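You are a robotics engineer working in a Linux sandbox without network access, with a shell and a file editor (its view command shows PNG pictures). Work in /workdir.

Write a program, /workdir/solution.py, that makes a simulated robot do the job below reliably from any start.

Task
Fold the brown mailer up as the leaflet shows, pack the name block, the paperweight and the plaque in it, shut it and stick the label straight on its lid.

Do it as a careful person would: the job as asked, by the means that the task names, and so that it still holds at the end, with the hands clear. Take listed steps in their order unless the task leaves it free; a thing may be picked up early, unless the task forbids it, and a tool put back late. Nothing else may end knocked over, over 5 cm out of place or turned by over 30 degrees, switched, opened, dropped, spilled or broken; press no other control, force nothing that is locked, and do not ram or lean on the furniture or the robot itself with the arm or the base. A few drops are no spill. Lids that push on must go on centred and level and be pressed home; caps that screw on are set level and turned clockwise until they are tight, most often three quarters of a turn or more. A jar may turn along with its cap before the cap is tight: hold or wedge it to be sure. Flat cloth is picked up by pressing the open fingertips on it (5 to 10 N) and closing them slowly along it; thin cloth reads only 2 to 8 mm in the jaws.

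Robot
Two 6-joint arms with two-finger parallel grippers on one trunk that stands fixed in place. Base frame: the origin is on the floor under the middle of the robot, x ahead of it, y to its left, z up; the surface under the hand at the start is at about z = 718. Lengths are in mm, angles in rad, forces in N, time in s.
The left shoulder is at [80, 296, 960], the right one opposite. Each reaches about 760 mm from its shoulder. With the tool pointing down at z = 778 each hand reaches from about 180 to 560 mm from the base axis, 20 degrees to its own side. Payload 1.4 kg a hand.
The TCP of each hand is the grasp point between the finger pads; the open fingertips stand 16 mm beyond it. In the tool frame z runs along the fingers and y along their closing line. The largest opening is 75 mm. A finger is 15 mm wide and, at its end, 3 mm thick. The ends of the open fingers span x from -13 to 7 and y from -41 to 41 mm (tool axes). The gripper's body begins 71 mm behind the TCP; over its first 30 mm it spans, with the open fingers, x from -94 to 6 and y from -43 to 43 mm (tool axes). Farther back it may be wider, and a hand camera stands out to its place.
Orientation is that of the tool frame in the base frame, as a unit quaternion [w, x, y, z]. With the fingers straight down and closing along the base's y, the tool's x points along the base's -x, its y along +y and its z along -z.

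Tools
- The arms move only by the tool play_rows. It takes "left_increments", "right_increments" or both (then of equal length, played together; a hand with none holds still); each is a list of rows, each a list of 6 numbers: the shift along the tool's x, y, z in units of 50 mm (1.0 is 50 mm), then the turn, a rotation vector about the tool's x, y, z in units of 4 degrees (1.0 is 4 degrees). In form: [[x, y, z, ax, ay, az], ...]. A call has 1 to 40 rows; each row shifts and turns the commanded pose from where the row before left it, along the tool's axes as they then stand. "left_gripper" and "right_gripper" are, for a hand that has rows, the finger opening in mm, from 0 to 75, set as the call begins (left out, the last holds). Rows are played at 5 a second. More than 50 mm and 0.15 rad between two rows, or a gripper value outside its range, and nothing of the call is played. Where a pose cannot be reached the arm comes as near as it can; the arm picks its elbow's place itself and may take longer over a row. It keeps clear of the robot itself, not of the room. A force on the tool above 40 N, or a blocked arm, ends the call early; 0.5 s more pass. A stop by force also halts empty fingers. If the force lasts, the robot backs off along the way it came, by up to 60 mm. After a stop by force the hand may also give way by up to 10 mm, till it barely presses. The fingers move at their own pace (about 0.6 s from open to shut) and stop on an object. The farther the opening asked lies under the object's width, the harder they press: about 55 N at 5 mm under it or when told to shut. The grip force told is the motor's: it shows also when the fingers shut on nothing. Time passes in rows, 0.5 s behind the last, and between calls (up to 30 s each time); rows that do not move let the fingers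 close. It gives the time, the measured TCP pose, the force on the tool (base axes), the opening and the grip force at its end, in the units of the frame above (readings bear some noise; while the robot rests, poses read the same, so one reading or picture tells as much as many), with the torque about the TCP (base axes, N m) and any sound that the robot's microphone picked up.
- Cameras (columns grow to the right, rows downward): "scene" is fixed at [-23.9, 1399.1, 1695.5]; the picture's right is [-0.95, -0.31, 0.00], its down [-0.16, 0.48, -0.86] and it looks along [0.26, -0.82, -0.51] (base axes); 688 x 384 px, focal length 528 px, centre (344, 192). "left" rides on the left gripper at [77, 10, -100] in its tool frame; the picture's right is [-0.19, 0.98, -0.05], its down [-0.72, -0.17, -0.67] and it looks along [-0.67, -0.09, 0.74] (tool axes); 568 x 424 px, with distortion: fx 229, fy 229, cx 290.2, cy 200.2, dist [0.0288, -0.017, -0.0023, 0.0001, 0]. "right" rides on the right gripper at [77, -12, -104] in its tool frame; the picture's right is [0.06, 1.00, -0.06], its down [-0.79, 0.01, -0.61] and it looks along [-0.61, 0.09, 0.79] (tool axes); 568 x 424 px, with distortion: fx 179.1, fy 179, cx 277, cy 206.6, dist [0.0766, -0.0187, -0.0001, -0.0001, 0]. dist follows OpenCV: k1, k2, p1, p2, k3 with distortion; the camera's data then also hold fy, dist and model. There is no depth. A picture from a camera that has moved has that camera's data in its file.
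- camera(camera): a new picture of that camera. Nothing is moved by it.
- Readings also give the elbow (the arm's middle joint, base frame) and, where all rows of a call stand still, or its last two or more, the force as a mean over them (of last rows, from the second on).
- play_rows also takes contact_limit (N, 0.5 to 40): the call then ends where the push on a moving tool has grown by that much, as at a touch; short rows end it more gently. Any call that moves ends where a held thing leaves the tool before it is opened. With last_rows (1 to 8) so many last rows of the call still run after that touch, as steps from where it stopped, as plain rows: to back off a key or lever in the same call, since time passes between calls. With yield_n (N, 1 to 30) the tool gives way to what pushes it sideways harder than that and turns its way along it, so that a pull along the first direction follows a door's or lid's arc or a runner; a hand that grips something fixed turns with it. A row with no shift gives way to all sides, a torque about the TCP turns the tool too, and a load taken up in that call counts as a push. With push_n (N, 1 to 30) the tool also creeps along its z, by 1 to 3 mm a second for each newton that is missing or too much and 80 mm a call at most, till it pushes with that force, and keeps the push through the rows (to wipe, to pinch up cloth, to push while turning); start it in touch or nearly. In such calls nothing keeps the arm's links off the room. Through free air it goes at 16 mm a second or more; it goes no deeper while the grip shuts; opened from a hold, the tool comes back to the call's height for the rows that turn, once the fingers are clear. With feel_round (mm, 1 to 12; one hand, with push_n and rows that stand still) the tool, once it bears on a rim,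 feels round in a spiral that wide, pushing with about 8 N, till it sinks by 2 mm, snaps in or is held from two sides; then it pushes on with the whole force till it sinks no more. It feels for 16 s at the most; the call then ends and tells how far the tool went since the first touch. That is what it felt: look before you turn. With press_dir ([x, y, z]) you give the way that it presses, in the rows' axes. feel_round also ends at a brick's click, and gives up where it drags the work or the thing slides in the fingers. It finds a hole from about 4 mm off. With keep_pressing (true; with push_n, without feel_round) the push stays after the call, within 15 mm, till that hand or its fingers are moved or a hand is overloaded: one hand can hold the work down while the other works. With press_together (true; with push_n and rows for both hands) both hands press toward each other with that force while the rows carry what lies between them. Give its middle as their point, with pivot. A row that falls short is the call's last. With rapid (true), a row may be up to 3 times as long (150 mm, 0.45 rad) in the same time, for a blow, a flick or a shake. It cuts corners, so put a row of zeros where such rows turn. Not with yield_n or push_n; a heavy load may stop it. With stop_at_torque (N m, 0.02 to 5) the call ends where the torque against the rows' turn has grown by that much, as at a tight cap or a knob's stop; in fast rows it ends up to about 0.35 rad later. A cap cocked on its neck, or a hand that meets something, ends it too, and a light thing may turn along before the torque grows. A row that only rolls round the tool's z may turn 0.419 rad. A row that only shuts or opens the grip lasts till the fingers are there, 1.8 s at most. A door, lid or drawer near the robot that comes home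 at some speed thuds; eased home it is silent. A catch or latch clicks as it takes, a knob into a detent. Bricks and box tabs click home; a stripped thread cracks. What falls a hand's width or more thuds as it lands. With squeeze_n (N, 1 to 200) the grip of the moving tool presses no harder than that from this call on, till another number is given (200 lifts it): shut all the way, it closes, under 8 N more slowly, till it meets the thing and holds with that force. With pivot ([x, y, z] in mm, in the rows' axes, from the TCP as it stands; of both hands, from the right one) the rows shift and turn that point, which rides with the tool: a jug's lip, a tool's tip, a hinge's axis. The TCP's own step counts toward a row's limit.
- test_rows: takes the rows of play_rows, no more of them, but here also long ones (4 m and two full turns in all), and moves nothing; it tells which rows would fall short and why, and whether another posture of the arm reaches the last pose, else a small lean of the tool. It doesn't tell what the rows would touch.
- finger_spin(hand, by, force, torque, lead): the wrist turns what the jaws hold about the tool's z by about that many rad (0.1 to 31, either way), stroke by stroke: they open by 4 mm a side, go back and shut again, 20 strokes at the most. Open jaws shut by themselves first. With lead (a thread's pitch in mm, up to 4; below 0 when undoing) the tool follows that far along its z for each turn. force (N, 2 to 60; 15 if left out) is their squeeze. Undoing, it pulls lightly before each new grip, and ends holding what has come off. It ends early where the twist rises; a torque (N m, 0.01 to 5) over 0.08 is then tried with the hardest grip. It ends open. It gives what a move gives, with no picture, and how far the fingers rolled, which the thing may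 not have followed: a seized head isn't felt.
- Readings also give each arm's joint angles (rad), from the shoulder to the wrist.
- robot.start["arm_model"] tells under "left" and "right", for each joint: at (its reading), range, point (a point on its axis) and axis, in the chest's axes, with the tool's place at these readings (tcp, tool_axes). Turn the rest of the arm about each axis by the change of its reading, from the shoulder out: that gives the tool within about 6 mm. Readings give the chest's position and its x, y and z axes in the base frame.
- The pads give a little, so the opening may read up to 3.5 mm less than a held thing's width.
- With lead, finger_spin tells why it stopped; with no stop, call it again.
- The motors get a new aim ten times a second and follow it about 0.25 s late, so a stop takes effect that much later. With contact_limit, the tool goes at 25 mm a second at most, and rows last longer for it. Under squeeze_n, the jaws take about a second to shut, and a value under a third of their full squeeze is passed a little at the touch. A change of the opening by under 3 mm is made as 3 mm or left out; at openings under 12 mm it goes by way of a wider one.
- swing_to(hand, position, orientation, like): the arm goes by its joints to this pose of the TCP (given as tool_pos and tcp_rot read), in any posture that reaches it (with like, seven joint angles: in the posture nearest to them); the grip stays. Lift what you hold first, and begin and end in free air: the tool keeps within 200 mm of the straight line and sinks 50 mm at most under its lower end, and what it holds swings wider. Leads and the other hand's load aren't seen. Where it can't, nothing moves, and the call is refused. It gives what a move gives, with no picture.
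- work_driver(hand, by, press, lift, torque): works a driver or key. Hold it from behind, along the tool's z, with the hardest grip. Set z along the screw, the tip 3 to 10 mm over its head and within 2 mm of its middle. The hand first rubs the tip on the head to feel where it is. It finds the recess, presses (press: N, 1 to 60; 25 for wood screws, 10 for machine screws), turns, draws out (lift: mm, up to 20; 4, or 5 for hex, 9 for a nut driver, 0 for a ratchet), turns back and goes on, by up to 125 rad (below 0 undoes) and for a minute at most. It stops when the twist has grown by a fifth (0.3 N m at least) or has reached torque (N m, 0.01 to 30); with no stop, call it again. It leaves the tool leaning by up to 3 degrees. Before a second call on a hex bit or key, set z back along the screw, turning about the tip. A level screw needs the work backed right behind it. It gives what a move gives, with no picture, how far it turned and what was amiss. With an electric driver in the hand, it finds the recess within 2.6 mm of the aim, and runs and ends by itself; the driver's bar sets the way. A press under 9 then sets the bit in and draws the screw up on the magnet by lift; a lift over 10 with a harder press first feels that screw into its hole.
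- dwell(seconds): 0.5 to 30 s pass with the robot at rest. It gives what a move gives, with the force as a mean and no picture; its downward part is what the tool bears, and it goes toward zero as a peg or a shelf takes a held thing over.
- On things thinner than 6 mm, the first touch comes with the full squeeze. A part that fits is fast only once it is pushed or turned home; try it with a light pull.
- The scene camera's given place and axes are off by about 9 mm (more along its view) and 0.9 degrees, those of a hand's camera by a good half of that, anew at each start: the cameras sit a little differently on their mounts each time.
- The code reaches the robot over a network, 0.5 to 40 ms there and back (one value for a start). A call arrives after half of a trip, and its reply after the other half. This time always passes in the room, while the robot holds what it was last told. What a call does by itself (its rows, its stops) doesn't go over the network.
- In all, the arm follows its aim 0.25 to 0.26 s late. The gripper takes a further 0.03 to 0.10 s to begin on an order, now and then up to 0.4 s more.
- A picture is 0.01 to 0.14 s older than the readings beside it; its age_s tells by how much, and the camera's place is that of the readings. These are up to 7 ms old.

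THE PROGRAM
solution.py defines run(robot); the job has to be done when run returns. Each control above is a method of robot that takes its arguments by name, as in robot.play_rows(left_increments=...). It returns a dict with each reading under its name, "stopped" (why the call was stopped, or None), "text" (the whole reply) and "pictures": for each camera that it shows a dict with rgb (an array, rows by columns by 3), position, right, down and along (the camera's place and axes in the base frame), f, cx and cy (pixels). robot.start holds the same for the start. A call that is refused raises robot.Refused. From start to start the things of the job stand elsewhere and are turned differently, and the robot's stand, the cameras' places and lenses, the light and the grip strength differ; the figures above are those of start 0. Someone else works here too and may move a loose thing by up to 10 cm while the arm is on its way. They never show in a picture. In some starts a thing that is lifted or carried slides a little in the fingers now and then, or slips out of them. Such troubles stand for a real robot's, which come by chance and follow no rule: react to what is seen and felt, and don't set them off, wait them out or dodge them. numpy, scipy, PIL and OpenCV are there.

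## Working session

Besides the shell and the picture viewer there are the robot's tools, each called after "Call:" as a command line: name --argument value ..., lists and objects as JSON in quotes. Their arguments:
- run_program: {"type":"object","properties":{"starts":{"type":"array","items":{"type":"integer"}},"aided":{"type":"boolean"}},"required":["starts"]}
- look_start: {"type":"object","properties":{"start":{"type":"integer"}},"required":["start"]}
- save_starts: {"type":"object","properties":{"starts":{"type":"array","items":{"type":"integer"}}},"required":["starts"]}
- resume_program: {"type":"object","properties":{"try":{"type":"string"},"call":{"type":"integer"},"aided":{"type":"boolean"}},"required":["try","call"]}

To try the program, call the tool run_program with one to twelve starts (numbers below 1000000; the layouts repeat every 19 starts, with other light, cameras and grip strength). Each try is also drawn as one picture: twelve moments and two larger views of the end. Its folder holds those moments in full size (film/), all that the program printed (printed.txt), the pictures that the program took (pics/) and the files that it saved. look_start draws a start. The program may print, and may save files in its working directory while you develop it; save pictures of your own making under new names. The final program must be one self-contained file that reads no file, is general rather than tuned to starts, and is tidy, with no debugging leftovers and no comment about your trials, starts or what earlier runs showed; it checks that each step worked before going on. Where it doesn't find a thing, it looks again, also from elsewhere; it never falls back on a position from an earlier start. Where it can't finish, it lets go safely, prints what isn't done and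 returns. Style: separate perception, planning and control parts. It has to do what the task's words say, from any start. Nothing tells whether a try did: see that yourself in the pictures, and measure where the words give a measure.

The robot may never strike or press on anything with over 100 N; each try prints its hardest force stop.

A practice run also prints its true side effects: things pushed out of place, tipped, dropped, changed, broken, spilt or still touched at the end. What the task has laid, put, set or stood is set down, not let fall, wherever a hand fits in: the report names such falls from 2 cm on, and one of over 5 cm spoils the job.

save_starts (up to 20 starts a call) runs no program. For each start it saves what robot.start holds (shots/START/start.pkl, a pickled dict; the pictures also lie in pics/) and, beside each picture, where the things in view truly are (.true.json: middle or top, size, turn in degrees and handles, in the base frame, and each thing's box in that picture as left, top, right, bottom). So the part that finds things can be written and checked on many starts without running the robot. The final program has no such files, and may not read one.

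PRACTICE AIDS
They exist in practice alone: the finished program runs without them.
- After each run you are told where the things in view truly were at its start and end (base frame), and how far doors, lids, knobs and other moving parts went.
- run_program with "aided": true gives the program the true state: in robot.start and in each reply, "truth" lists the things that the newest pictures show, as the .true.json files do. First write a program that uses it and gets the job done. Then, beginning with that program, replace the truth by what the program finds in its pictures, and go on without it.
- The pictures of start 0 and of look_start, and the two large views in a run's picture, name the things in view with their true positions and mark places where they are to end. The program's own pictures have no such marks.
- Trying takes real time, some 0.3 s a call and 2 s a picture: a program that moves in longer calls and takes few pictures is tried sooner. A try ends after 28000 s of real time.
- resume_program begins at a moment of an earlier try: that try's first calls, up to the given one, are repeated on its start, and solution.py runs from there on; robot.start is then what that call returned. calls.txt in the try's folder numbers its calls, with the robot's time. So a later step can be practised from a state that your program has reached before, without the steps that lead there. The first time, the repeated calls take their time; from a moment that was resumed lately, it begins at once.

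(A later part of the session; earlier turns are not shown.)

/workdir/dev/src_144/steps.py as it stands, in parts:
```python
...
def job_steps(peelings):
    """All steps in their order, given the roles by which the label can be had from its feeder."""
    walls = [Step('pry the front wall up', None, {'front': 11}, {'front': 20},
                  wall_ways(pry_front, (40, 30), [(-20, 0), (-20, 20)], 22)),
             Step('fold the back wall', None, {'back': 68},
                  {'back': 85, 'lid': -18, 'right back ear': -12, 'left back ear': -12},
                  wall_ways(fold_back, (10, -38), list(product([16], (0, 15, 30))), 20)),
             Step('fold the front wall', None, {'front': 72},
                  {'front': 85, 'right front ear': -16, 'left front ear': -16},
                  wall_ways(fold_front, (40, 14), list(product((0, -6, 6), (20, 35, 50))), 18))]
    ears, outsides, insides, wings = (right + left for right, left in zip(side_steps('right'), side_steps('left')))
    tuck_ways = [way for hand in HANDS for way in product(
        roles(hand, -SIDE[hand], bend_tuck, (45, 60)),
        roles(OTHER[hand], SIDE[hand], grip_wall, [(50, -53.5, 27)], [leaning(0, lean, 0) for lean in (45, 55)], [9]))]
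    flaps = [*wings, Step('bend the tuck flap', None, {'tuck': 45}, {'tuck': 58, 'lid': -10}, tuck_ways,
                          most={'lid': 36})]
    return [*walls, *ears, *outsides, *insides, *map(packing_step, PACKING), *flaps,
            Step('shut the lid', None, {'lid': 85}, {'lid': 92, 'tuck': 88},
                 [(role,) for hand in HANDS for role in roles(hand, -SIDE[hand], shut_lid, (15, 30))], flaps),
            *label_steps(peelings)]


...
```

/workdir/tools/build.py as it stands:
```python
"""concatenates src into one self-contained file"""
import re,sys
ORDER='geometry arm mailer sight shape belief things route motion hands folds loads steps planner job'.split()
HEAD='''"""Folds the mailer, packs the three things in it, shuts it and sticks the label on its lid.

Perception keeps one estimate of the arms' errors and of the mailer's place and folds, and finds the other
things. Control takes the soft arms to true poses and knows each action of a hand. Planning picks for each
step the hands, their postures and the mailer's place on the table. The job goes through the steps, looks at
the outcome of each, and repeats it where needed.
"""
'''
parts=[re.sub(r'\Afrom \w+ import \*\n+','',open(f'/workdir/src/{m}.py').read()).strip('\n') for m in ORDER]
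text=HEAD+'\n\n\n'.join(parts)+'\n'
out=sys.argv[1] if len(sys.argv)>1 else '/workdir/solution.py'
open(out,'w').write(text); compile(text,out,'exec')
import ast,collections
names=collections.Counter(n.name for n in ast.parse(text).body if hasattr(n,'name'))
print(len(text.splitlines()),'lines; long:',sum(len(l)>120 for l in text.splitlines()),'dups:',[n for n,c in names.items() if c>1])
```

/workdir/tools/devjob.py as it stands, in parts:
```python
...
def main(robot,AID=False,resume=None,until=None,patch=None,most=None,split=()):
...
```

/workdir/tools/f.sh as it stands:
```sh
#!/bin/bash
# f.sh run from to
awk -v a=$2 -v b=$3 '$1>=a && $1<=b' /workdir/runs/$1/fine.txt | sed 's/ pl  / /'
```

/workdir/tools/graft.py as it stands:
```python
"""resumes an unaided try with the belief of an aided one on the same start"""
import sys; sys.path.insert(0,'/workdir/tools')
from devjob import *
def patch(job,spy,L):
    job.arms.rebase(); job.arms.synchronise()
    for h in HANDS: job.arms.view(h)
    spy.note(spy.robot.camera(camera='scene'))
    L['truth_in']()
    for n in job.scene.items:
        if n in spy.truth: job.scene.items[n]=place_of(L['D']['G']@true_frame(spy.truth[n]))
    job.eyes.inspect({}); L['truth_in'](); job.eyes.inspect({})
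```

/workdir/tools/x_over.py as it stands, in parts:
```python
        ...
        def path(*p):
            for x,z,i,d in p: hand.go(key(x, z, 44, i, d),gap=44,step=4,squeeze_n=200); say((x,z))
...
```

```bash
cd /workdir; for r in runs/146_start*; do echo "== $r"; grep -E "^=|^!!|^fold" $r/log.txt | cut -c1-75 | sed -E 's/ t[0-9]+ \[[^]]*\]//; s/ \+ .*//; s/err.*//; s/ [lr][bf]e-?[0-9]+//g' | tr '\n' ' '; echo; done; tools/f.sh 146_start610 52 90 | sed -E 's/ g0//' | cut -c1-120;  n=$(grep "fold_front" runs/146_start613/log.txt | head -1 | cut -d' ' -f2); tools/f.sh 146_start613 $((n+6)) $((n+16)) | cut -c1-120
```

```text
== runs/146_start520
fold 48 l+1 pry_front[0] r0 = 90 f22  = 115  fold 115 r+1 fold_back[15] r1 = 160 b87 l-21  fold 160 l+1 fold_front[15] r1 = 190 f88  
== runs/146_start610
fold 48 r+1 pry_front[15] r1 = 91 f24  !! 106 a move ended early (stopped in row 16 (left hand): the held @ carry: = 120  = 144  fold 144 l-1 fold_back[30] r2 = 188 b87 l-32  = 212 b82  fold 212 r+1 fold_front[0] r0 = 243 f82  
== runs/146_start611
fold 48 r-1 pry_front[0] r0 = 91 f21  fold 91 l-1 fold_back[30] r2 = 135 b84 l-23  fold 135 r-1 fold_front[0] r0 = 166 f88  
== runs/146_start613
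fold 48 l+1 pry_front[0] r0 = 90 f23  = 113  fold 113 r+1 fold_back[30] r2 = 157 b85 l-18  fold 157 l+1 fold_front[0] r0 = 187 f89  
== runs/146_start615
fold 48 l+1 pry_front[0] r0 = 90 f23  !! 102 the mailer is stuck @ advance:71 move_mailer:123 drag:234 expect:262 = 115  = 138  fold 138 r+1 fold_back[15] r1 = 183  fold 183 r+1 fold_back[15] r1 = 228 b88 l-22  fold 228 l+1 fold_front[15] r1 = 258 f88  
== runs/146_start616
fold 48 l+1 pry_front[0] r0 = 90 f18  fold 90 r+1 fold_back[15] r1 = 135 b87 l-21  = 170  fold 170 l+1 fold_front[0] r0 = 204 f86  
53 l[42,29,0] d[2,-1,-1] F[2,3,13]
54 l[42,31,-1] d[2,1,-4] F[-3,-2,23]
55 r[357,-387,285] d[-1,-2,0] F[-1,-1,-1] g40
56 r[37,-96,33] d[-3,1,1] F[1,-4,1] g40
58 r[38,-96,0] d[-2,-1,-1] F[0,-1,8] g40
59 r[38,-96,0] d[-2,-1,-2] F[0,-1,8] g40
60 l[42,25,-2] d[2,-4,-5] F[1,8,23] r[39,-83,2] d[-1,1,0] F[1,-15,3] g41/6
61 l[43,29,-2] d[3,-1,-4] F[2,3,21] r[37,-87,1] d[-3,-1,-1] F[2,-6,3] g40
62 l[42,26,-1] d[2,-4,-4] F[-1,8,22] r[38,-81,13] d[-2,5,2] F[1,-12,-4] g41/6 f10
63 l[41,24,-2] d[1,-6,-5] F[1,10,22] r[30,-10,55] d[-10,70,27] F[-1,1,0] g40 f4
64 l[43,29,-2] d[3,-1,-5] F[-2,0,23] r[38,-99,16] d[-2,2,-1] F[-2,5,-2] g40
65 r[40,-97,36] d[0,1,0] F[-1,3,-2] g40
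67 r[40,-97,4] d[0,-1,-1] F[0,0,11] g40
68 r[40,-96,5] d[0,-1,-2] F[-1,1,8] g40
69 l[41,25,-2] d[1,-5,-5] F[1,8,23] r[42,-85,6] d[2,0,0] F[2,-15,8] g41/4 f3
70 l[43,28,-2] d[3,-2,-5] F[1,4,23] r[40,-89,5] d[0,-2,-2] F[0,-2,13] g40
71 l[43,26,-1] d[3,-4,-4] F[0,7,24] r[41,-84,17] d[1,3,2] F[-1,-5,-2] g41/4 f12
72 l[43,27,-2] d[3,-2,-5] F[-1,3,23] r[41,-66,54] d[1,-5,-5] F[-1,0,-2] g40/2 f55
73 l[43,29,-1] d[3,-1,-4] F[1,2,25] r[39,-96,39] d[-1,2,1] F[-1,3,-2] g40 f24
74 r[39,-96,39] d[-1,2,1] F[-1,4,-2] g40
75 r[49,-110,98] d[1,-1,-2] F[-1,1,-1] g40
76 l[41,28,2] d[0,-4,0] F[1,1,-1]
77 l[40,39,66] d[0,-2,0] F[-2,-1,-1]
78 sw 
79 sw 
80 r[365,-380,285] d[0,-1,0] F[-2,0,-3] g75
81 l[-48,1,151] d[0,1,0] F[3,2,1] g75
83 l[-46,47,152] d[-2,-1,0] F[-1,-2,-1] g75
85 l[-200,51,285] d[-2,0,-1] F[2,1,1] g75
86 r[-11,-58,136] d[-1,1,2] F[3,-5,-1] g75
88 r[59,-31,135] d[-1,2,0] F[-2,3,0] g75
90 sw 
163 l[57,-257,282] d[3,-2,0] F[-2,1,1] g0
164 l[40,-141,21] d[0,0,0] F[0,1,2] g0
166 l[41,-117,6] d[1,1,-1] F[0,-1,2] g0
167 l[38,-18,23] d[-2,0,1] F[0,-12,16] g0 f146 rfe-25 lfe-25
168 dw  f149 rfe-38 lfe-38
169 l[39,-111,42] d[0,0,0] F[1,1,2] g0 f89 rfe-19 lfe-19
170 l[39,-111,42] d[-1,0,0] F[1,2,2] g0
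171 l[41,-135,95] d[1,-1,0] F[1,2,-1] g0
172 r[38,12,4] d[-2,-1,1] F[3,4,0] g0
173 r[52,13,64] d[2,1,-2] F[0,0,-2] g0
```

```bash
cd /workdir && ls runs/146_start610/*.pkl; cat > solution.py <<'E'
import sys; sys.path.insert(0,'/workdir/tools')
from devjob import *
import graft
def patch(job,spy,L):
    go=job.go_through_steps
    def first():
        graft.patch(job,spy,L); go()
    job.go_through_steps=first
def run(robot): main(robot,resume='146_start610/at188',most=3,until='right front ear',patch=patch,split=('fold_front',))
E
sed -n 402,406p runs/145_start610/calls.txt
```

```text
runs/146_start610/at188.pkl
runs/146_start610/at243.pkl
runs/146_start610/at48.pkl
runs/146_start610/at91.pkl
402 973.1 s camera
403 977.2 s swing_to
404 977.9 s swing_to
405 986.1 s play_rows
406 987.4 s play_rows
```

Call:
resume_program --try "145_start610" --call 404 --aided true

```text
start 610: the program ran to its end; ended at 1206 s after 90 calls; force stops 0; side effects: none; picture: runs/147_start610/film.png
truly, at the start (base frame, mm): brown mailer middle [346.0, 165.0, 723.0], turned -51.0 degrees; name block middle [196.0, 553.0, 731.0], turned 126.0 degrees; brown mailer inside top [349.0, 167.0, 725.0], turned -51.0 degrees; paperweight middle [304.0, 385.0, 730.0], turned -175.0 degrees; plaque middle [304.0, 564.0, 730.0], turned 176.0 degrees; label middle [355.0, -132.0, 797.0], turned -42.0 degrees; brown mailer front wall middle [283.0, 115.0, 723.0], turned to 0.0 degrees (shut 90.0, open 0.0); brown mailer right front ear middle [351.0, 31.0, 723.0], turned to -0.0 degrees (shut 90.0, open 0.0); label feeder middle [384.0, -100.0, 759.0], turned -42.0 degrees; brown mailer right outer wall middle [418.0, 74.0, 723.0], turned to -0.0 degrees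 (shut 90.0, open 0.0); brown mailer left front ear middle [216.0, 200.0, 723.0], turned to -0.0 degrees (shut 90.0, open 0.0); brown mailer right wall top middle [437.0, 50.0, 723.0], turned to 0.0 degrees (shut 90.0, open 0.0); brown mailer right inner wall middle [456.0, 26.0, 723.0], turned to 0.0 degrees (shut 90.0, open 0.0); brown mailer left outer wall middle [274.0, 256.0, 723.0], turned to -0.0 degrees (shut 90.0, open 0.0); brown mailer left inner wall middle [235.0, 303.0, 723.0], turned to 0.0 degrees (shut 90.0, open 0.0); brown mailer back wall middle [409.0, 215.0, 723.0], turned to -0.0 degrees (shut 90.0, open 0.0)
truly, at the end (base frame, mm): brown mailer middle [332.0, 275.0, 723.0], turned -16.0 degrees; name block middle [196.0, 553.0, 731.0], turned 126.0 degrees; brown mailer inside top [333.0, 279.0, 725.0], turned -16.0 degrees; paperweight middle [364.0, 701.0, 730.0], turned -56.0 degrees; plaque middle [304.0, 564.0, 730.0], turned 176.0 degrees; label middle [355.0, -132.0, 797.0], turned -42.0 degrees; brown mailer tuck flap middle [373.0, 417.0, 872.0], turned to -1.4 degrees (shut 90.0, open 0.0); brown mailer left lid wing middle [266.0, 396.0, 817.0], turned to 0.1 degrees (shut 90.0, open 0.0); brown mailer lid middle [359.0, 368.0, 816.0], turned to -32.1 degrees (shut 90.0, open 0.0); brown mailer left back ear middle [248.0, 369.0, 747.0], turned to -24.0 degrees (shut 90.0, open 0.0); brown mailer right lid wing middle [452.0, 342.0, 817.0], turned to 0.0 degrees (shut 90.0, open 0.0); brown mailer left front ear middle [211.0, 248.0, 749.0], turned to -10.6 degrees (shut 90.0, open 0.0); brown mailer left outer wall middle [220.0, 307.0, 723.0], turned to 0.0 degrees (shut 90.0, open 0.0); brown mailer front wall middle [316.0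, 222.0, 750.0], turned to 86.4 degrees (shut 90.0, open 0.0); brown mailer left wall top middle [190.0, 316.0, 723.0], turned to -0.0 degrees (shut 90.0, open 0.0); brown mailer left inner wall middle [161.0, 325.0, 723.0], turned to -0.0 degrees (shut 90.0, open 0.0)
truly, parts that move: brown mailer front wall turns from 90 (shut) to 0 (open) degrees: 0 at the start, 0 to 144.8 on the way, 86.4 at the end; brown mailer right front ear turns from 90 (shut) to 0 (open) degrees: -0 at the start, -24 to -0 on the way, -10.6 at the end; brown mailer right outer wall turns from 90 (shut) to 0 (open) degrees: -0 at the start, -0 to 0.9 on the way, 0 at the end; brown mailer left front ear turns from 90 (shut) to 0 (open) degrees: -0 at the start, -24 to -0 on the way, -10.6 at the end; brown mailer right wall top turns from 90 (shut) to 0 (open) degrees: 0 at the start, -0.1 to 0.1 on the way, 0.1 at the end; brown mailer right inner wall turns from 90 (shut) to 0 (open) degrees: 0 at the start, 0 to 0.1 on the way, 0.1 at the end; brown mailer left outer wall turns from 90 (shut) to 0 (open) degrees: -0 at the start, -0 to 0.9 on the way, 0 at the end; brown mailer left inner wall turns from 90 (shut) to 0 (open) degrees: 0 at the start, 0 to 0 on the way, -0 at the end
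```

```bash
cd /workdir; cut -c1-130 runs/147_start610/log.txt;  n=$(grep "fold_front" runs/147_start610/log.txt | head -1 | cut -d' ' -f2); tools/f.sh 147_start610 $((n+6)) $((n+18)) | cut -c1-120; sed -n 1,52p src/loads.py; sed -n 90,102p src/loads.py
```

```text
= 206 t1013 [326,241,-10] f13 b81 rbe-24 lbe-24 err[1,-1,0,0]
= 219 t1034 [326,241,-10] err[0,-2,0,0]
STEP 3 fold the front wall @ 219
move 219 l+1 pin[19, 60] r7 [115,-14] [340,280,-20] 6/6
glance 222 l err[0,-2,0,0]
= 241 t1106 [331,275,-16] err[1,-1,0,0]
fold 241 r+1 fold_front[15] r1 + l+1 pin[18] r0
glance 245 l err[1,-1,0,0]
glance 250 r err[1,-1,0,0]
= 276 t1198 [332,275,-16] f86 rfe-11 lfe-11 err[0,0,0,0]
STEP 4 fold the right front ear @ 276
END 3 m 4 [332,275,-16] f86 b80 l-32 rfe-11 rbe-24 lfe-11 lbe-24 nam[-207,230,8,142,0] pla[-107,270,7,-168,0] pap[-87,418,7,-40,0]
247 l[39,11,2] d[-2,-1,-3] F[-1,0,15] g0
248 r[115,-626,285] d[-1,-3,-1] F[1,0,2] g0
249 r[40,-142,23] d[0,0,0] F[1,0,1] g0
251 r[40,-121,-1] d[0,-1,-1] F[0,-1,5] g0
252 r[40,-121,-1] d[0,-1,-1] F[-1,-2,4] g0
253 r[42,-119,2] d[1,2,2] F[0,0,-1] g0
254 r[41,-108,2] d[0,2,2] F[0,-2,2] g0
255 r[41,-103,3] d[0,0,2] F[0,-1,3] g0
256 r[40,-21,23] d[-1,-3,0] F[-3,-11,13] g0 f144 rfe-19 lfe-19
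257 dw  rfe-24 lfe-24
258 r[39,-111,43] d[-1,0,0] F[1,3,-3] g0 f86 rfe-11
259 r[39,-112,43] d[-1,0,0] F[1,2,-2] g0
from folds import *

# ======================================================================================================
# Control: what a hand does with an item or the label, in that thing's frame or the mailer's
# ======================================================================================================

Grasp = namedtuple('Grasp', 'key width toward')
TIP_HEIGHT = 3
LABEL_SPOT = np.array([20, 0, 54.5])


def item_grasp(name, toward, camera, tilt, end=0, lean=0):
    """A grasp in the middle of an item, or near one of its ends (1 or -1)."""
    width, length = (abs(heading(azimuth)) @ ITEMS[name].size for azimuth in (toward, toward + 90))
    point = end * (length / 2 - 10) * heading(toward + 90) + (TIP_HEIGHT + abs(tilt) / 15 + abs(lean) / 2) * Z
    return Grasp(at(point, across(toward, lean, camera, tilt)), width, toward)


def pick_up(hand, grasp):
    touching = raised(grasp.key, -TIP_HEIGHT)
    hand.reach(raised(grasp.key, 50), min(grasp.width + 28, 75))
    hand.look()
    hand.go(raised(grasp.key, 24))
    hand.look()
    touch(hand, touching, 6)
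    hand.expect(hand.miss()[2] < 9, 'a finger came down on something')
    hand.go(touching, grasp.key)
    hand.grip(200, 12, grasp.width + 8)
    hand.go(raised(grasp.key, 25), step=12)


def set_down(hand, grasp, spot, lean):
    """With a lean, the item comes down on one edge and tips flat as the fingers open."""
    edge = spot + grasp.width / 2 * heading(grasp.toward)
    key = Key(about(edge, heading(grasp.toward + 90), lean) @ shift(*spot) @ grasp.key.pose)
    above = Key(shift(*(64 * Z + lean * heading(grasp.toward) if spot[2] else 25 * Z)) @ key.pose)
    hand.reach(above)
    hand.go(raised(key, 16), step=15)
    touch(hand, key, 4)
    hand.expect(norm(hand.miss()) < 22, 'the thing does not go down')
    hand.go(key)
    hand.expect(hand.holds(), 'the thing has slipped from the fingers')
    hand.release(grasp.width + 12)
    hand.go(above)


def slide(hand, height, R, way):
    """Draws an item along the table under the fingertips."""
    key = at(height * Z, R, 6 * (TABLE_FRICTION * unit(way) - Z))
    pin(hand, height * Z, R, 6)
    hand.go(key, Key(shift(*way) @ key.pose, key.force), step=6, hold=1)



def press_label(hand, R):
    pin(hand, LABEL_SPOT + 22 * Y, R, 7)


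def smooth_label(hand, R):
    hand.reach(at(LABEL_SPOT + 30 * Z, R), 0)
    hand.look()
    for x, y in ((0, 0), (-8, 14), (-18, 30), (18, 30), (8, -14), (18, -30), (-18, -30)):
        key = at(LABEL_SPOT + [x, y, 0], R)
        touch(hand, key, 7)
        hand.go(key, raised(key, 12))
```

```bash
cd /workdir && python tools/build.py && cp solution.py dev/built_148.py && python -c "import solution" && grep -nE "open\(|pickle|truth|devjob" solution.py; head -32 solution.py
```

```text
2776 lines; long: 0 dups: []
"""Folds the mailer, packs the three things in it, shuts it and sticks the label on its lid.

Perception keeps one estimate of the arms' errors and of the mailer's place and folds, and finds the other
things. Control takes the soft arms to true poses and knows each action of a hand. Planning picks for each
step the hands, their postures and the mailer's place on the table. The job goes through the steps, looks at
the outcome of each, and repeats it where needed.
"""
import re
from collections import Counter, defaultdict, namedtuple
from contextlib import ExitStack, contextmanager, suppress
from itertools import product

import cv2
import numpy as np
from scipy import ndimage, optimize, spatial, special
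from scipy.spatial.transform import Rotation

# ======================================================================================================
# Geometry (mm, N; angles in degrees, but joint angles and rotation vectors in rad)
# ======================================================================================================

DEG = np.pi / 180
X, Y, Z = np.eye(3)


class Setback(Exception):
    """A step did not go as meant: the hands let go, and the job is looked at anew."""


def norm(v):
    return np.linalg.norm(v, axis=-1)
```

Call:
run_program --starts '[620,621,622,623,624,625,626,627,628,629,630,631]'

```text
start 620: the program ran to its end; ended at 2291 s after 1021 calls; force stops 2, the hardest at 40 N; side effects: none; picture: runs/148_start620/film.png
truly, at the start (base frame, mm): brown mailer middle [511.0, 172.0, 722.0], turned 162.0 degrees; name block middle [329.0, 469.0, 729.0], turned -57.0 degrees; brown mailer inside top [510.0, 168.0, 723.0], turned 162.0 degrees; paperweight middle [412.0, 360.0, 728.0], turned 90.0 degrees; plaque middle [491.0, 343.0, 728.0], turned 74.0 degrees; label middle [506.0, -257.0, 796.0], turned -57.0 degrees; brown mailer right lid wing middle [370.0, 48.0, 722.0], turned to 0.0 degrees (shut 90.0, open 0.0); brown mailer right back ear middle [384.0, 129.0, 722.0], turned to 0.0 degrees (shut 90.0, open 0.0); brown mailer tuck flap middle [440.0, -53.0, 722.0], turned to -0.0 degrees (shut 90.0, open 0.0); brown mailer lid middle [463.0, 19.0, 722.0], turned to -0.0 degrees (shut 90.0, open 0.0); brown mailer right inner wall middle [343.0, 226.0, 722.0], turned to 0.0 degrees (shut 90.0, open 0.0); brown mailer right wall top middle [372.0, 217.0, 722.0], turned to 0.0 degrees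 (shut 90.0, open 0.0); brown mailer right front ear middle [433.0, 281.0, 722.0], turned to -0.0 degrees (shut 90.0, open 0.0); brown mailer right outer wall middle [401.0, 208.0, 722.0], turned to -0.0 degrees (shut 90.0, open 0.0); brown mailer back wall middle [487.0, 95.0, 722.0], turned to -0.0 degrees (shut 90.0, open 0.0); brown mailer left lid wing middle [555.0, -11.0, 722.0], turned to 0.0 degrees (shut 90.0, open 0.0)
truly, at the end (base frame, mm): brown mailer inside top [470.0, 106.0, 723.0], turned -59.0 degrees; label middle [481.0, 91.0, 777.0], turned -60.0 degrees; brown mailer left wall top middle [423.0, 178.0, 777.0], turned to 88.4 degrees (shut 90.0, open 0.0); brown mailer left outer wall middle [421.0, 180.0, 750.0], turned to 89.5 degrees (shut 90.0, open 0.0); brown mailer left lid wing middle [430.0, 167.0, 755.0], turned to 102.1 degrees (shut 90.0, open 0.0); label feeder middle [542.0, -234.0, 758.0], turned -57.0 degrees; brown mailer lid middle [467.0, 104.0, 775.0], turned to 91.5 degrees (shut 90.0, open 0.0); brown mailer front wall middle [420.0, 77.0, 749.0], turned to 89.4 degrees (shut 90.0, open 0.0); brown mailer tuck flap middle [422.0, 78.0, 748.0], turned to 88.0 degrees (shut 90.0, open 0.0); brown mailer back wall middle [512.0, 131.0, 750.0], turned to 91.1 degrees (shut 90.0, open 0.0)
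truly, parts that move: brown mailer right lid wing turns from 90 (shut) to 0 (open) degrees: 0 at the start, -0.3 to 158.7 on the way, 93.8 at the end; brown mailer right back ear turns from 90 (shut) to 0 (open) degrees: 0 at the start, -49.4 to 148.1 on the way, 89.5 at the end; brown mailer tuck flap turns from 90 (shut) to 0 (open) degrees: -0 at the start, -1.4 to 116.6 on the way, 88 at the end; brown mailer lid turns from 90 (shut) to 0 (open) degrees: -0 at the start, -43.2 to 91.5 on the way, 91.5 at the end; brown mailer right inner wall turns from 90 (shut) to 0 (open) degrees: 0 at the start, 0 to 108.8 on the way, 90.4 at the end; brown mailer right wall top turns from 90 (shut) to 0 (open) degrees: 0 at the start, 0 to 106.7 on the way, 88.8 at the end; brown mailer right front ear turns from 90 (shut) to 0 (open) degrees: -0 at the start, -25.2 to 148.4 on the way, 89.5 at the end; brown mailer right outer wall turns from 90 (shut) to 0 (open) degrees: -0 at the start, -0 to 90.5 on the way, 89.5 at the end

start 621: the program ran to its end; ended at 2688 s after 1188 calls; force stops 3, the hardest at 40 N; side effects: none; picture: runs/148_start621/film.png
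truly, at the start (base frame, mm): brown mailer middle [316.0, 127.0, 730.0], turned -135.0 degrees; name block middle [207.0, 340.0, 738.0], turned 72.0 degrees; brown mailer inside top [319.0, 124.0, 732.0], turned -135.0 degrees; paperweight middle [376.0, 382.0, 737.0], turned -75.0 degrees; plaque middle [269.0, 448.0, 737.0], turned 128.0 degrees; label middle [390.0, -197.0, 804.0], turned -90.0 degrees; brown mailer right back ear middle [295.0, -6.0, 730.0], turned to 0.0 degrees (shut 90.0, open 0.0); brown mailer right outer wall middle [234.0, 46.0, 730.0], turned to -0.0 degrees (shut 90.0, open 0.0); brown mailer right wall top middle [212.0, 24.0, 730.0], turned to -0.0 degrees (shut 90.0, open 0.0); brown mailer right inner wall middle [190.0, 2.0, 730.0], turned to -0.0 degrees (shut 90.0, open 0.0); brown mailer right lid wing middle [361.0, -56.0, 730.0], turned to 0.0 degrees (shut 90.0, open 0.0); brown mailer back wall middle [373.0, 70.0, 730.0], turned to -0.0 degrees (shut 90.0, open 0.0); brown mailer right front ear middle [183.0, 108.0, 730.0], turned to -0.0 degrees (shut 90.0, open 0.0); brown mailer lid middle [429.0, 13.0, 730.0], turned to -0.0 degrees (shut 90.0, open 0.0); brown mailer front wall middle [259.0, 185.0, 730.0], turned to 0.0 degrees (shut 90.0, open 0.0); brown mailer tuck flap middle [482.0, -40.0, 730.0], turned to -0.0 degrees (shut 90.0, open 0.0)
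truly, at the end (base frame, mm): label middle [363.0, 84.0, 785.0], turned -101.0 degrees; brown mailer left wall top middle [378.0, 188.0, 785.0], turned to 91.2 degrees (shut 90.0, open 0.0); brown mailer left outer wall middle [379.0, 191.0, 758.0], turned to 89.5 degrees (shut 90.0, open 0.0); brown mailer left lid wing middle [377.0, 177.0, 763.0], turned to 97.3 degrees (shut 90.0, open 0.0); label feeder middle [433.0, -197.0, 766.0], turned -90.0 degrees; brown mailer lid middle [363.0, 104.0, 783.0], turned to 91.5 degrees (shut 90.0, open 0.0); brown mailer front wall middle [309.0, 114.0, 758.0], turned to 89.3 degrees (shut 90.0, open 0.0); brown mailer tuck flap middle [312.0, 113.0, 757.0], turned to 88.0 degrees (shut 90.0, open 0.0); brown mailer back wall middle [414.0, 94.0, 758.0], turned to 91.1 degrees (shut 90.0, open 0.0); brown mailer right wall top middle [346.0, 20.0, 786.0], turned to 88.6 degrees (shut 90.0, open 0.0); brown mailer right lid wing middle [349.0, 32.0, 764.0], turned to 102.5 degrees (shut 90.0, open 0.0); brown mailer right inner wall middle [347.0, 24.0, 759.0], turned to 90.6 degrees (shut 90.0, open 0.0); brown mailer right outer wall middle [346.0, 17.0, 758.0], turned to 89.5 degrees (shut 90.0, open 0.0)
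truly, parts that move: brown mailer right back ear turns from 90 (shut) to 0 (open) degrees: 0 at the start, -51 to 145.6 on the way, 89.5 at the end; brown mailer right outer wall turns from 90 (shut) to 0 (open) degrees: -0 at the start, -0 to 90.5 on the way, 89.5 at the end; brown mailer right wall top turns from 90 (shut) to 0 (open) degrees: -0 at the start, -0.1 to 105.6 on the way, 88.6 at the end; brown mailer right inner wall turns from 90 (shut) to 0 (open) degrees: -0 at the start, -0 to 111.8 on the way, 90.6 at the end; brown mailer right lid wing turns from 90 (shut) to 0 (open) degrees: 0 at the start, 0 to 172 on the way, 102.5 at the end; brown mailer back wall turns from 90 (shut) to 0 (open) degrees: -0 at the start, -0 to 152.4 on the way, 91.1 at the end; brown mailer right front ear turns from 90 (shut) to 0 (open) degrees: -0 at the start, -25.1 to 148 on the way, 89.5 at the end; brown mailer lid turns from 90 (shut) to 0 (open) degrees: -0 at the start, -60.1 to 91.5 on the way, 91.5 at the end

start 622: the program ran to its end; ended at 2421 s after 1078 calls; force stops 1, the hardest at 40 N; side effects: none; picture: runs/148_start622/film.png
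truly, at the start (base frame, mm): brown mailer middle [410.0, 15.0, 723.0], turned -104.0 degrees; name block middle [585.0, 172.0, 730.0], turned 44.0 degrees; brown mailer inside top [414.0, 14.0, 724.0], turned -104.0 degrees; paperweight middle [419.0, 371.0, 729.0], turned -82.0 degrees; plaque middle [430.0, 281.0, 729.0], turned -94.0 degrees; label middle [569.0, -254.0, 797.0], turned -50.0 degrees; brown mailer left front ear middle [359.0, 139.0, 723.0], turned to -0.0 degrees (shut 90.0, open 0.0); brown mailer left inner wall middle [452.0, 187.0, 723.0], turned to 0.0 degrees (shut 90.0, open 0.0); brown mailer left wall top middle [445.0, 158.0, 723.0], turned to 0.0 degrees (shut 90.0, open 0.0); brown mailer left outer wall middle [438.0, 128.0, 723.0], turned to -0.0 degrees (shut 90.0, open 0.0); brown mailer front wall middle [332.0, 34.0, 723.0], turned to 0.0 degrees (shut 90.0, open 0.0); brown mailer left back ear middle [513.0, 101.0, 723.0], turned to 0.0 degrees (shut 90.0, open 0.0); brown mailer right inner wall middle [368.0, -157.0, 723.0], turned to 0.0 degrees (shut 90.0, open 0.0); brown mailer right wall top middle [375.0, -128.0, 723.0], turned to 0.0 degrees (shut 90.0, open 0.0); brown mailer back wall middle [489.0, -4.0, 723.0], turned to -0.0 degrees (shut 90.0, open 0.0); brown mailer right front ear middle [307.0, -71.0, 723.0], turned to -0.0 degrees (shut 90.0, open 0.0)
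truly, at the end (base frame, mm): brown mailer inside top [415.0, -6.0, 724.0], turned -72.0 degrees; label middle [417.0, -27.0, 777.0], turned -72.0 degrees; brown mailer left wall top middle [384.0, 74.0, 778.0], turned to 88.0 degrees (shut 90.0, open 0.0); brown mailer left outer wall middle [383.0, 77.0, 751.0], turned to 89.5 degrees (shut 90.0, open 0.0); brown mailer right wall top middle [438.0, -88.0, 778.0], turned to 92.9 degrees (shut 90.0, open 0.0); brown mailer left inner wall middle [385.0, 70.0, 751.0], turned to 91.2 degrees (shut 90.0, open 0.0); brown mailer left lid wing middle [388.0, 63.0, 756.0], turned to 99.2 degrees (shut 90.0, open 0.0); brown mailer right outer wall middle [439.0, -91.0, 751.0], turned to 89.5 degrees (shut 90.0, open 0.0); brown mailer right inner wall middle [437.0, -84.0, 750.0], turned to 86.4 degrees (shut 90.0, open 0.0); brown mailer right lid wing middle [435.0, -76.0, 756.0], turned to 101.1 degrees (shut 90.0, open 0.0); brown mailer front wall middle [360.0, -24.0, 750.0], turned to 89.3 degrees (shut 90.0, open 0.0); brown mailer tuck flap middle [363.0, -23.0, 749.0], turned to 88.1 degrees (shut 90.0, open 0.0); label feeder middle [602.0, -226.0, 759.0], turned -50.0 degrees
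truly, parts that move: brown mailer left front ear turns from 90 (shut) to 0 (open) degrees: -0 at the start, -27.9 to 150.7 on the way, 89.5 at the end; brown mailer left inner wall turns from 90 (shut) to 0 (open) degrees: 0 at the start, 0 to 106.5 on the way, 91.2 at the end; brown mailer left wall top turns from 90 (shut) to 0 (open) degrees: 0 at the start, -0.2 to 106.9 on the way, 88 at the end; brown mailer left outer wall turns from 90 (shut) to 0 (open) degrees: -0 at the start, -0 to 90.5 on the way, 89.5 at the end; brown mailer front wall turns from 90 (shut) to 0 (open) degrees: 0 at the start, 0 to 146.6 on the way, 89.3 at the end; brown mailer left back ear turns from 90 (shut) to 0 (open) degrees: 0 at the start, -40.8 to 146 on the way, 89.5 at the end; brown mailer right inner wall turns from 90 (shut) to 0 (open) degrees: 0 at the start, 0 to 110.7 on the way, 86.4 at the end; brown mailer right wall top turns from 90 (shut) to 0 (open) degrees: 0 at the start, 0 to 101.6 on the way, 92.9 at the end

start 623: the program ran to its end; ended at 2187 s after 987 calls; force stops 2, the hardest at 40 N; side effects: none; picture: runs/148_start623/film.png
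truly, at the start (base frame, mm): brown mailer middle [473.0, -41.0, 729.0], turned 144.0 degrees; name block middle [279.0, 285.0, 736.0], turned 45.0 degrees; brown mailer inside top [470.0, -45.0, 730.0], turned 144.0 degrees; paperweight middle [367.0, 245.0, 735.0], turned 34.0 degrees; plaque middle [454.0, 275.0, 735.0], turned 29.0 degrees; label middle [497.0, -376.0, 803.0], turned -52.0 degrees; brown mailer right inner wall middle [330.0, 64.0, 729.0], turned to 0.0 degrees (shut 90.0, open 0.0); brown mailer right front ear middle [433.0, 87.0, 729.0], turned to -0.0 degrees (shut 90.0, open 0.0); brown mailer right wall top middle [354.0, 46.0, 729.0], turned to 0.0 degrees (shut 90.0, open 0.0); brown mailer right outer wall middle [379.0, 27.0, 729.0], turned to -0.0 degrees (shut 90.0, open 0.0); label feeder middle [531.0, -350.0, 765.0], turned -52.0 degrees; brown mailer right back ear middle [338.0, -41.0, 729.0], turned to 0.0 degrees (shut 90.0, open 0.0); brown mailer front wall middle [521.0, 24.0, 729.0], turned to 0.0 degrees (shut 90.0, open 0.0); brown mailer tuck flap middle [333.0, -232.0, 729.0], turned to -0.0 degrees (shut 90.0, open 0.0); brown mailer left lid wing middle [455.0, -229.0, 729.0], turned to 0.0 degrees (shut 90.0, open 0.0); brown mailer back wall middle [425.0, -107.0, 729.0], turned to -0.0 degrees (shut 90.0, open 0.0)
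truly, at the end (base frame, mm): label middle [444.0, -3.0, 783.0], turned -72.0 degrees; label feeder middle [531.0, -350.0, 765.0], turned -52.0 degrees; brown mailer left wall top middle [410.0, 100.0, 784.0], turned to 90.4 degrees (shut 90.0, open 0.0); brown mailer left outer wall middle [409.0, 103.0, 757.0], turned to 89.5 degrees (shut 90.0, open 0.0); brown mailer left lid wing middle [413.0, 93.0, 762.0], turned to 88.9 degrees (shut 90.0, open 0.0); brown mailer left inner wall middle [411.0, 96.0, 757.0], turned to 88.8 degrees (shut 90.0, open 0.0); brown mailer right wall top middle [463.0, -62.0, 784.0], turned to 92.5 degrees (shut 90.0, open 0.0); brown mailer right outer wall middle [464.0, -65.0, 757.0], turned to 89.5 degrees (shut 90.0, open 0.0); brown mailer right inner wall middle [462.0, -58.0, 757.0], turned to 86.8 degrees (shut 90.0, open 0.0); brown mailer right lid wing middle [460.0, -50.0, 762.0], turned to 102.1 degrees (shut 90.0, open 0.0); brown mailer lid middle [437.0, 19.0, 782.0], turned to 91.5 degrees (shut 90.0, open 0.0)
truly, parts that move: brown mailer right inner wall turns from 90 (shut) to 0 (open) degrees: 0 at the start, 0 to 109.9 on the way, 86.8 at the end; brown mailer right front ear turns from 90 (shut) to 0 (open) degrees: -0 at the start, -27.6 to 147.1 on the way, 89.5 at the end; brown mailer right wall top turns from 90 (shut) to 0 (open) degrees: 0 at the start, 0 to 110.2 on the way, 92.5 at the end; brown mailer right outer wall turns from 90 (shut) to 0 (open) degrees: -0 at the start, -0 to 90.5 on the way, 89.5 at the end; brown mailer right back ear turns from 90 (shut) to 0 (open) degrees: 0 at the start, -47.2 to 148 on the way, 89.5 at the end; brown mailer front wall turns from 90 (shut) to 0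 (open) degrees: 0 at the start, 0 to 146 on the way, 89.4 at the end; brown mailer tuck flap turns from 90 (shut) to 0 (open) degrees: -0 at the start, -1.3 to 116.6 on the way, 88 at the end; brown mailer left lid wing turns from 90 (shut) to 0 (open) degrees: 0 at the start, 0 to 160.5 on the way, 88.9 at the end

start 624: the program ran to its end; ended at 2374 s after 1040 calls; force stops 0; side effects: none; picture: runs/148_start624/film.png
truly, at the start (base frame, mm): brown mailer middle [401.0, -133.0, 714.0], turned -79.0 degrees; name block middle [513.0, 178.0, 722.0], turned -80.0 degrees; brown mailer inside top [405.0, -132.0, 716.0], turned -79.0 degrees; paperweight middle [637.0, 142.0, 721.0], turned 123.0 degrees; plaque middle [483.0, 74.0, 721.0], turned 59.0 degrees; label middle [480.0, -420.0, 788.0], turned -111.0 degrees; brown mailer front wall middle [322.0, -148.0, 714.0], turned to 0.0 degrees (shut 90.0, open 0.0); brown mailer right front ear middle [344.0, -254.0, 714.0], turned to -0.0 degrees (shut 90.0, open 0.0); brown mailer left front ear middle [302.0, -42.0, 714.0], turned to -0.0 degrees (shut 90.0, open 0.0); brown mailer right outer wall middle [424.0, -247.0, 714.0], turned to -0.0 degrees (shut 90.0, open 0.0); brown mailer right wall top middle [430.0, -277.0, 714.0], turned to 0.0 degrees (shut 90.0, open 0.0); brown mailer left outer wall middle [379.0, -19.0, 714.0], turned to -0.0 degrees (shut 90.0, open 0.0); brown mailer right inner wall middle [436.0, -307.0, 714.0], turned to 0.0 degrees (shut 90.0, open 0.0); brown mailer back wall middle [481.0, -117.0, 714.0], turned to -0.0 degrees (shut 90.0, open 0.0); brown mailer left wall top middle [373.0, 11.0, 714.0], turned to 0.0 degrees (shut 90.0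, open 0.0); brown mailer right back ear middle [501.0, -224.0, 714.0], turned to 0.0 degrees (shut 90.0, open 0.0)
truly, at the end (base frame, mm): label middle [415.0, -126.0, 769.0], turned -82.0 degrees; brown mailer right wall top middle [422.0, -189.0, 769.0], turned to 88.2 degrees (shut 90.0, open 0.0); brown mailer right outer wall middle [422.0, -193.0, 742.0], turned to 89.5 degrees (shut 90.0, open 0.0); brown mailer right inner wall middle [421.0, -186.0, 742.0], turned to 91.1 degrees (shut 90.0, open 0.0); brown mailer right lid wing middle [421.0, -177.0, 747.0], turned to 101.7 degrees (shut 90.0, open 0.0); label feeder middle [520.0, -435.0, 750.0], turned -111.0 degrees; brown mailer front wall middle [356.0, -113.0, 741.0], turned to 89.4 degrees (shut 90.0, open 0.0); brown mailer lid middle [410.0, -105.0, 767.0], turned to 91.5 degrees (shut 90.0, open 0.0); brown mailer tuck flap middle [359.0, -112.0, 741.0], turned to 88.0 degrees (shut 90.0, open 0.0); brown mailer back wall middle [462.0, -97.0, 742.0], turned to 91.1 degrees (shut 90.0, open 0.0); brown mailer left wall top middle [397.0, -21.0, 769.0], turned to 88.7 degrees (shut 90.0, open 0.0); brown mailer left lid wing middle [399.0, -29.0, 747.0], turned to 91.5 degrees (shut 90.0, open 0.0); brown mailer left inner wall middle [398.0, -24.0, 742.0], turned to 90.6 degrees (shut 90.0, open 0.0)
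truly, parts that move: brown mailer front wall turns from 90 (shut) to 0 (open) degrees: 0 at the start, 0 to 145.9 on the way, 89.4 at the end; brown mailer right front ear turns from 90 (shut) to 0 (open) degrees: -0 at the start, -27.1 to 148.7 on the way, 89.5 at the end; brown mailer left front ear turns from 90 (shut) to 0 (open) degrees: -0 at the start, -27.1 to 155.9 on the way, 89.5 at the end; brown mailer right outer wall turns from 90 (shut) to 0 (open) degrees: -0 at the start, -0 to 90.5 on the way, 89.5 at the end; brown mailer right wall top turns from 90 (shut) to 0 (open) degrees: 0 at the start, -0.2 to 106.9 on the way, 88.2 at the end; brown mailer left outer wall turns from 90 (shut) to 0 (open) degrees: -0 at the start, -0 to 90.5 on the way, 89.5 at the end; brown mailer right inner wall turns from 90 (shut) to 0 (open) degrees: 0 at the start, -0.1 to 111.9 on the way, 91.1 at the end; brown mailer back wall turns from 90 (shut) to 0 (open) degrees: -0 at the start, -0 to 141.7 on the way, 91.1 at the end

start 625: the program ran to its end; ended at 2170 s after 931 calls; force stops 1, the hardest at 40 N; side effects: none; picture: runs/148_start625/film.png
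truly, at the start (base frame, mm): brown mailer middle [451.0, -50.0, 729.0], turned -25.0 degrees; name block middle [403.0, 373.0, 737.0], turned -93.0 degrees; brown mailer inside top [453.0, -46.0, 731.0], turned -25.0 degrees; paperweight middle [505.0, 316.0, 736.0], turned 33.0 degrees; plaque middle [351.0, 282.0, 736.0], turned 152.0 degrees; label middle [560.0, -261.0, 803.0], turned -78.0 degrees; brown mailer left lid wing middle [430.0, 137.0, 729.0], turned to 0.0 degrees (shut 90.0, open 0.0); brown mailer left back ear middle [386.0, 68.0, 729.0], turned to 0.0 degrees (shut 90.0, open 0.0); brown mailer left inner wall middle [290.0, 24.0, 729.0], turned to 0.0 degrees (shut 90.0, open 0.0); brown mailer left wall top middle [318.0, 11.0, 729.0], turned to 0.0 degrees (shut 90.0, open 0.0); brown mailer left outer wall middle [346.0, -1.0, 729.0], turned to -0.0 degrees (shut 90.0, open 0.0); brown mailer tuck flap middle [550.0, 165.0, 729.0], turned to -0.0 degrees (shut 90.0, open 0.0); brown mailer lid middle [518.0, 96.0, 729.0], turned to -0.0 degrees (shut 90.0, open 0.0); brown mailer back wall middle [485.0, 24.0, 729.0], turned to -0.0 degrees (shut 90.0, open 0.0); brown mailer left front ear middle [320.0, -77.0, 729.0], turned to -0.0 degrees (shut 90.0, open 0.0); brown mailer front wall middle [417.0, -123.0, 729.0], turned to 0.0 degrees (shut 90.0, open 0.0)
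truly, at the end (base frame, mm): label middle [408.0, -38.0, 784.0], turned -71.0 degrees; brown mailer right wall top middle [431.0, -100.0, 784.0], turned to 92.5 degrees (shut 90.0, open 0.0); brown mailer left wall top middle [373.0, 60.0, 785.0], turned to 90.2 degrees (shut 90.0, open 0.0); brown mailer right outer wall middle [432.0, -103.0, 757.0], turned to 89.5 degrees (shut 90.0, open 0.0); brown mailer right lid wing middle [429.0, -90.0, 762.0], turned to 93.9 degrees (shut 90.0, open 0.0); brown mailer right inner wall middle [430.0, -96.0, 757.0], turned to 86.8 degrees (shut 90.0, open 0.0); brown mailer left outer wall middle [372.0, 64.0, 757.0], turned to 89.5 degrees (shut 90.0, open 0.0); brown mailer left inner wall middle [374.0, 57.0, 757.0], turned to 89.1 degrees (shut 90.0, open 0.0); brown mailer left lid wing middle [378.0, 49.0, 763.0], turned to 101.0 degrees (shut 90.0, open 0.0); brown mailer front wall middle [352.0, -38.0, 757.0], turned to 89.4 degrees (shut 90.0, open 0.0); brown mailer tuck flap middle [354.0, -37.0, 756.0], turned to 88.0 degrees (shut 90.0, open 0.0); brown mailer lid middle [403.0, -19.0, 782.0], turned to 91.5 degrees (shut 90.0, open 0.0); label feeder middle [602.0, -251.0, 765.0], turned -78.0 degrees
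truly, parts that move: brown mailer left lid wing turns from 90 (shut) to 0 (open) degrees: 0 at the start, -0.5 to 169.5 on the way, 101 at the end; brown mailer left back ear turns from 90 (shut) to 0 (open) degrees: 0 at the start, -27 to 146.8 on the way, 89.5 at the end; brown mailer left inner wall turns from 90 (shut) to 0 (open) degrees: 0 at the start, 0 to 107 on the way, 89.1 at the end; brown mailer left wall top turns from 90 (shut) to 0 (open) degrees: 0 at the start, 0 to 103.6 on the way, 90.2 at the end; brown mailer left outer wall turns from 90 (shut) to 0 (open) degrees: -0 at the start, -0 to 90.5 on the way, 89.5 at the end; brown mailer tuck flap turns from 90 (shut) to 0 (open) degrees: -0 at the start, -1.1 to 116.8 on the way, 88 at the end; brown mailer lid turns from 90 (shut) to 0 (open) degrees: -0 at the start, -43.1 to 91.5 on the way, 91.5 at the end; brown mailer back wall turns from 90 (shut) to 0 (open) degrees: -0 at the start, -0 to 145.9 on the way, 91.1 at the end

start 626: the program ran to its end; ended at 2450 s after 1066 calls; force stops 1, the hardest at 40 N; side effects: none; picture: runs/148_start626/film.png
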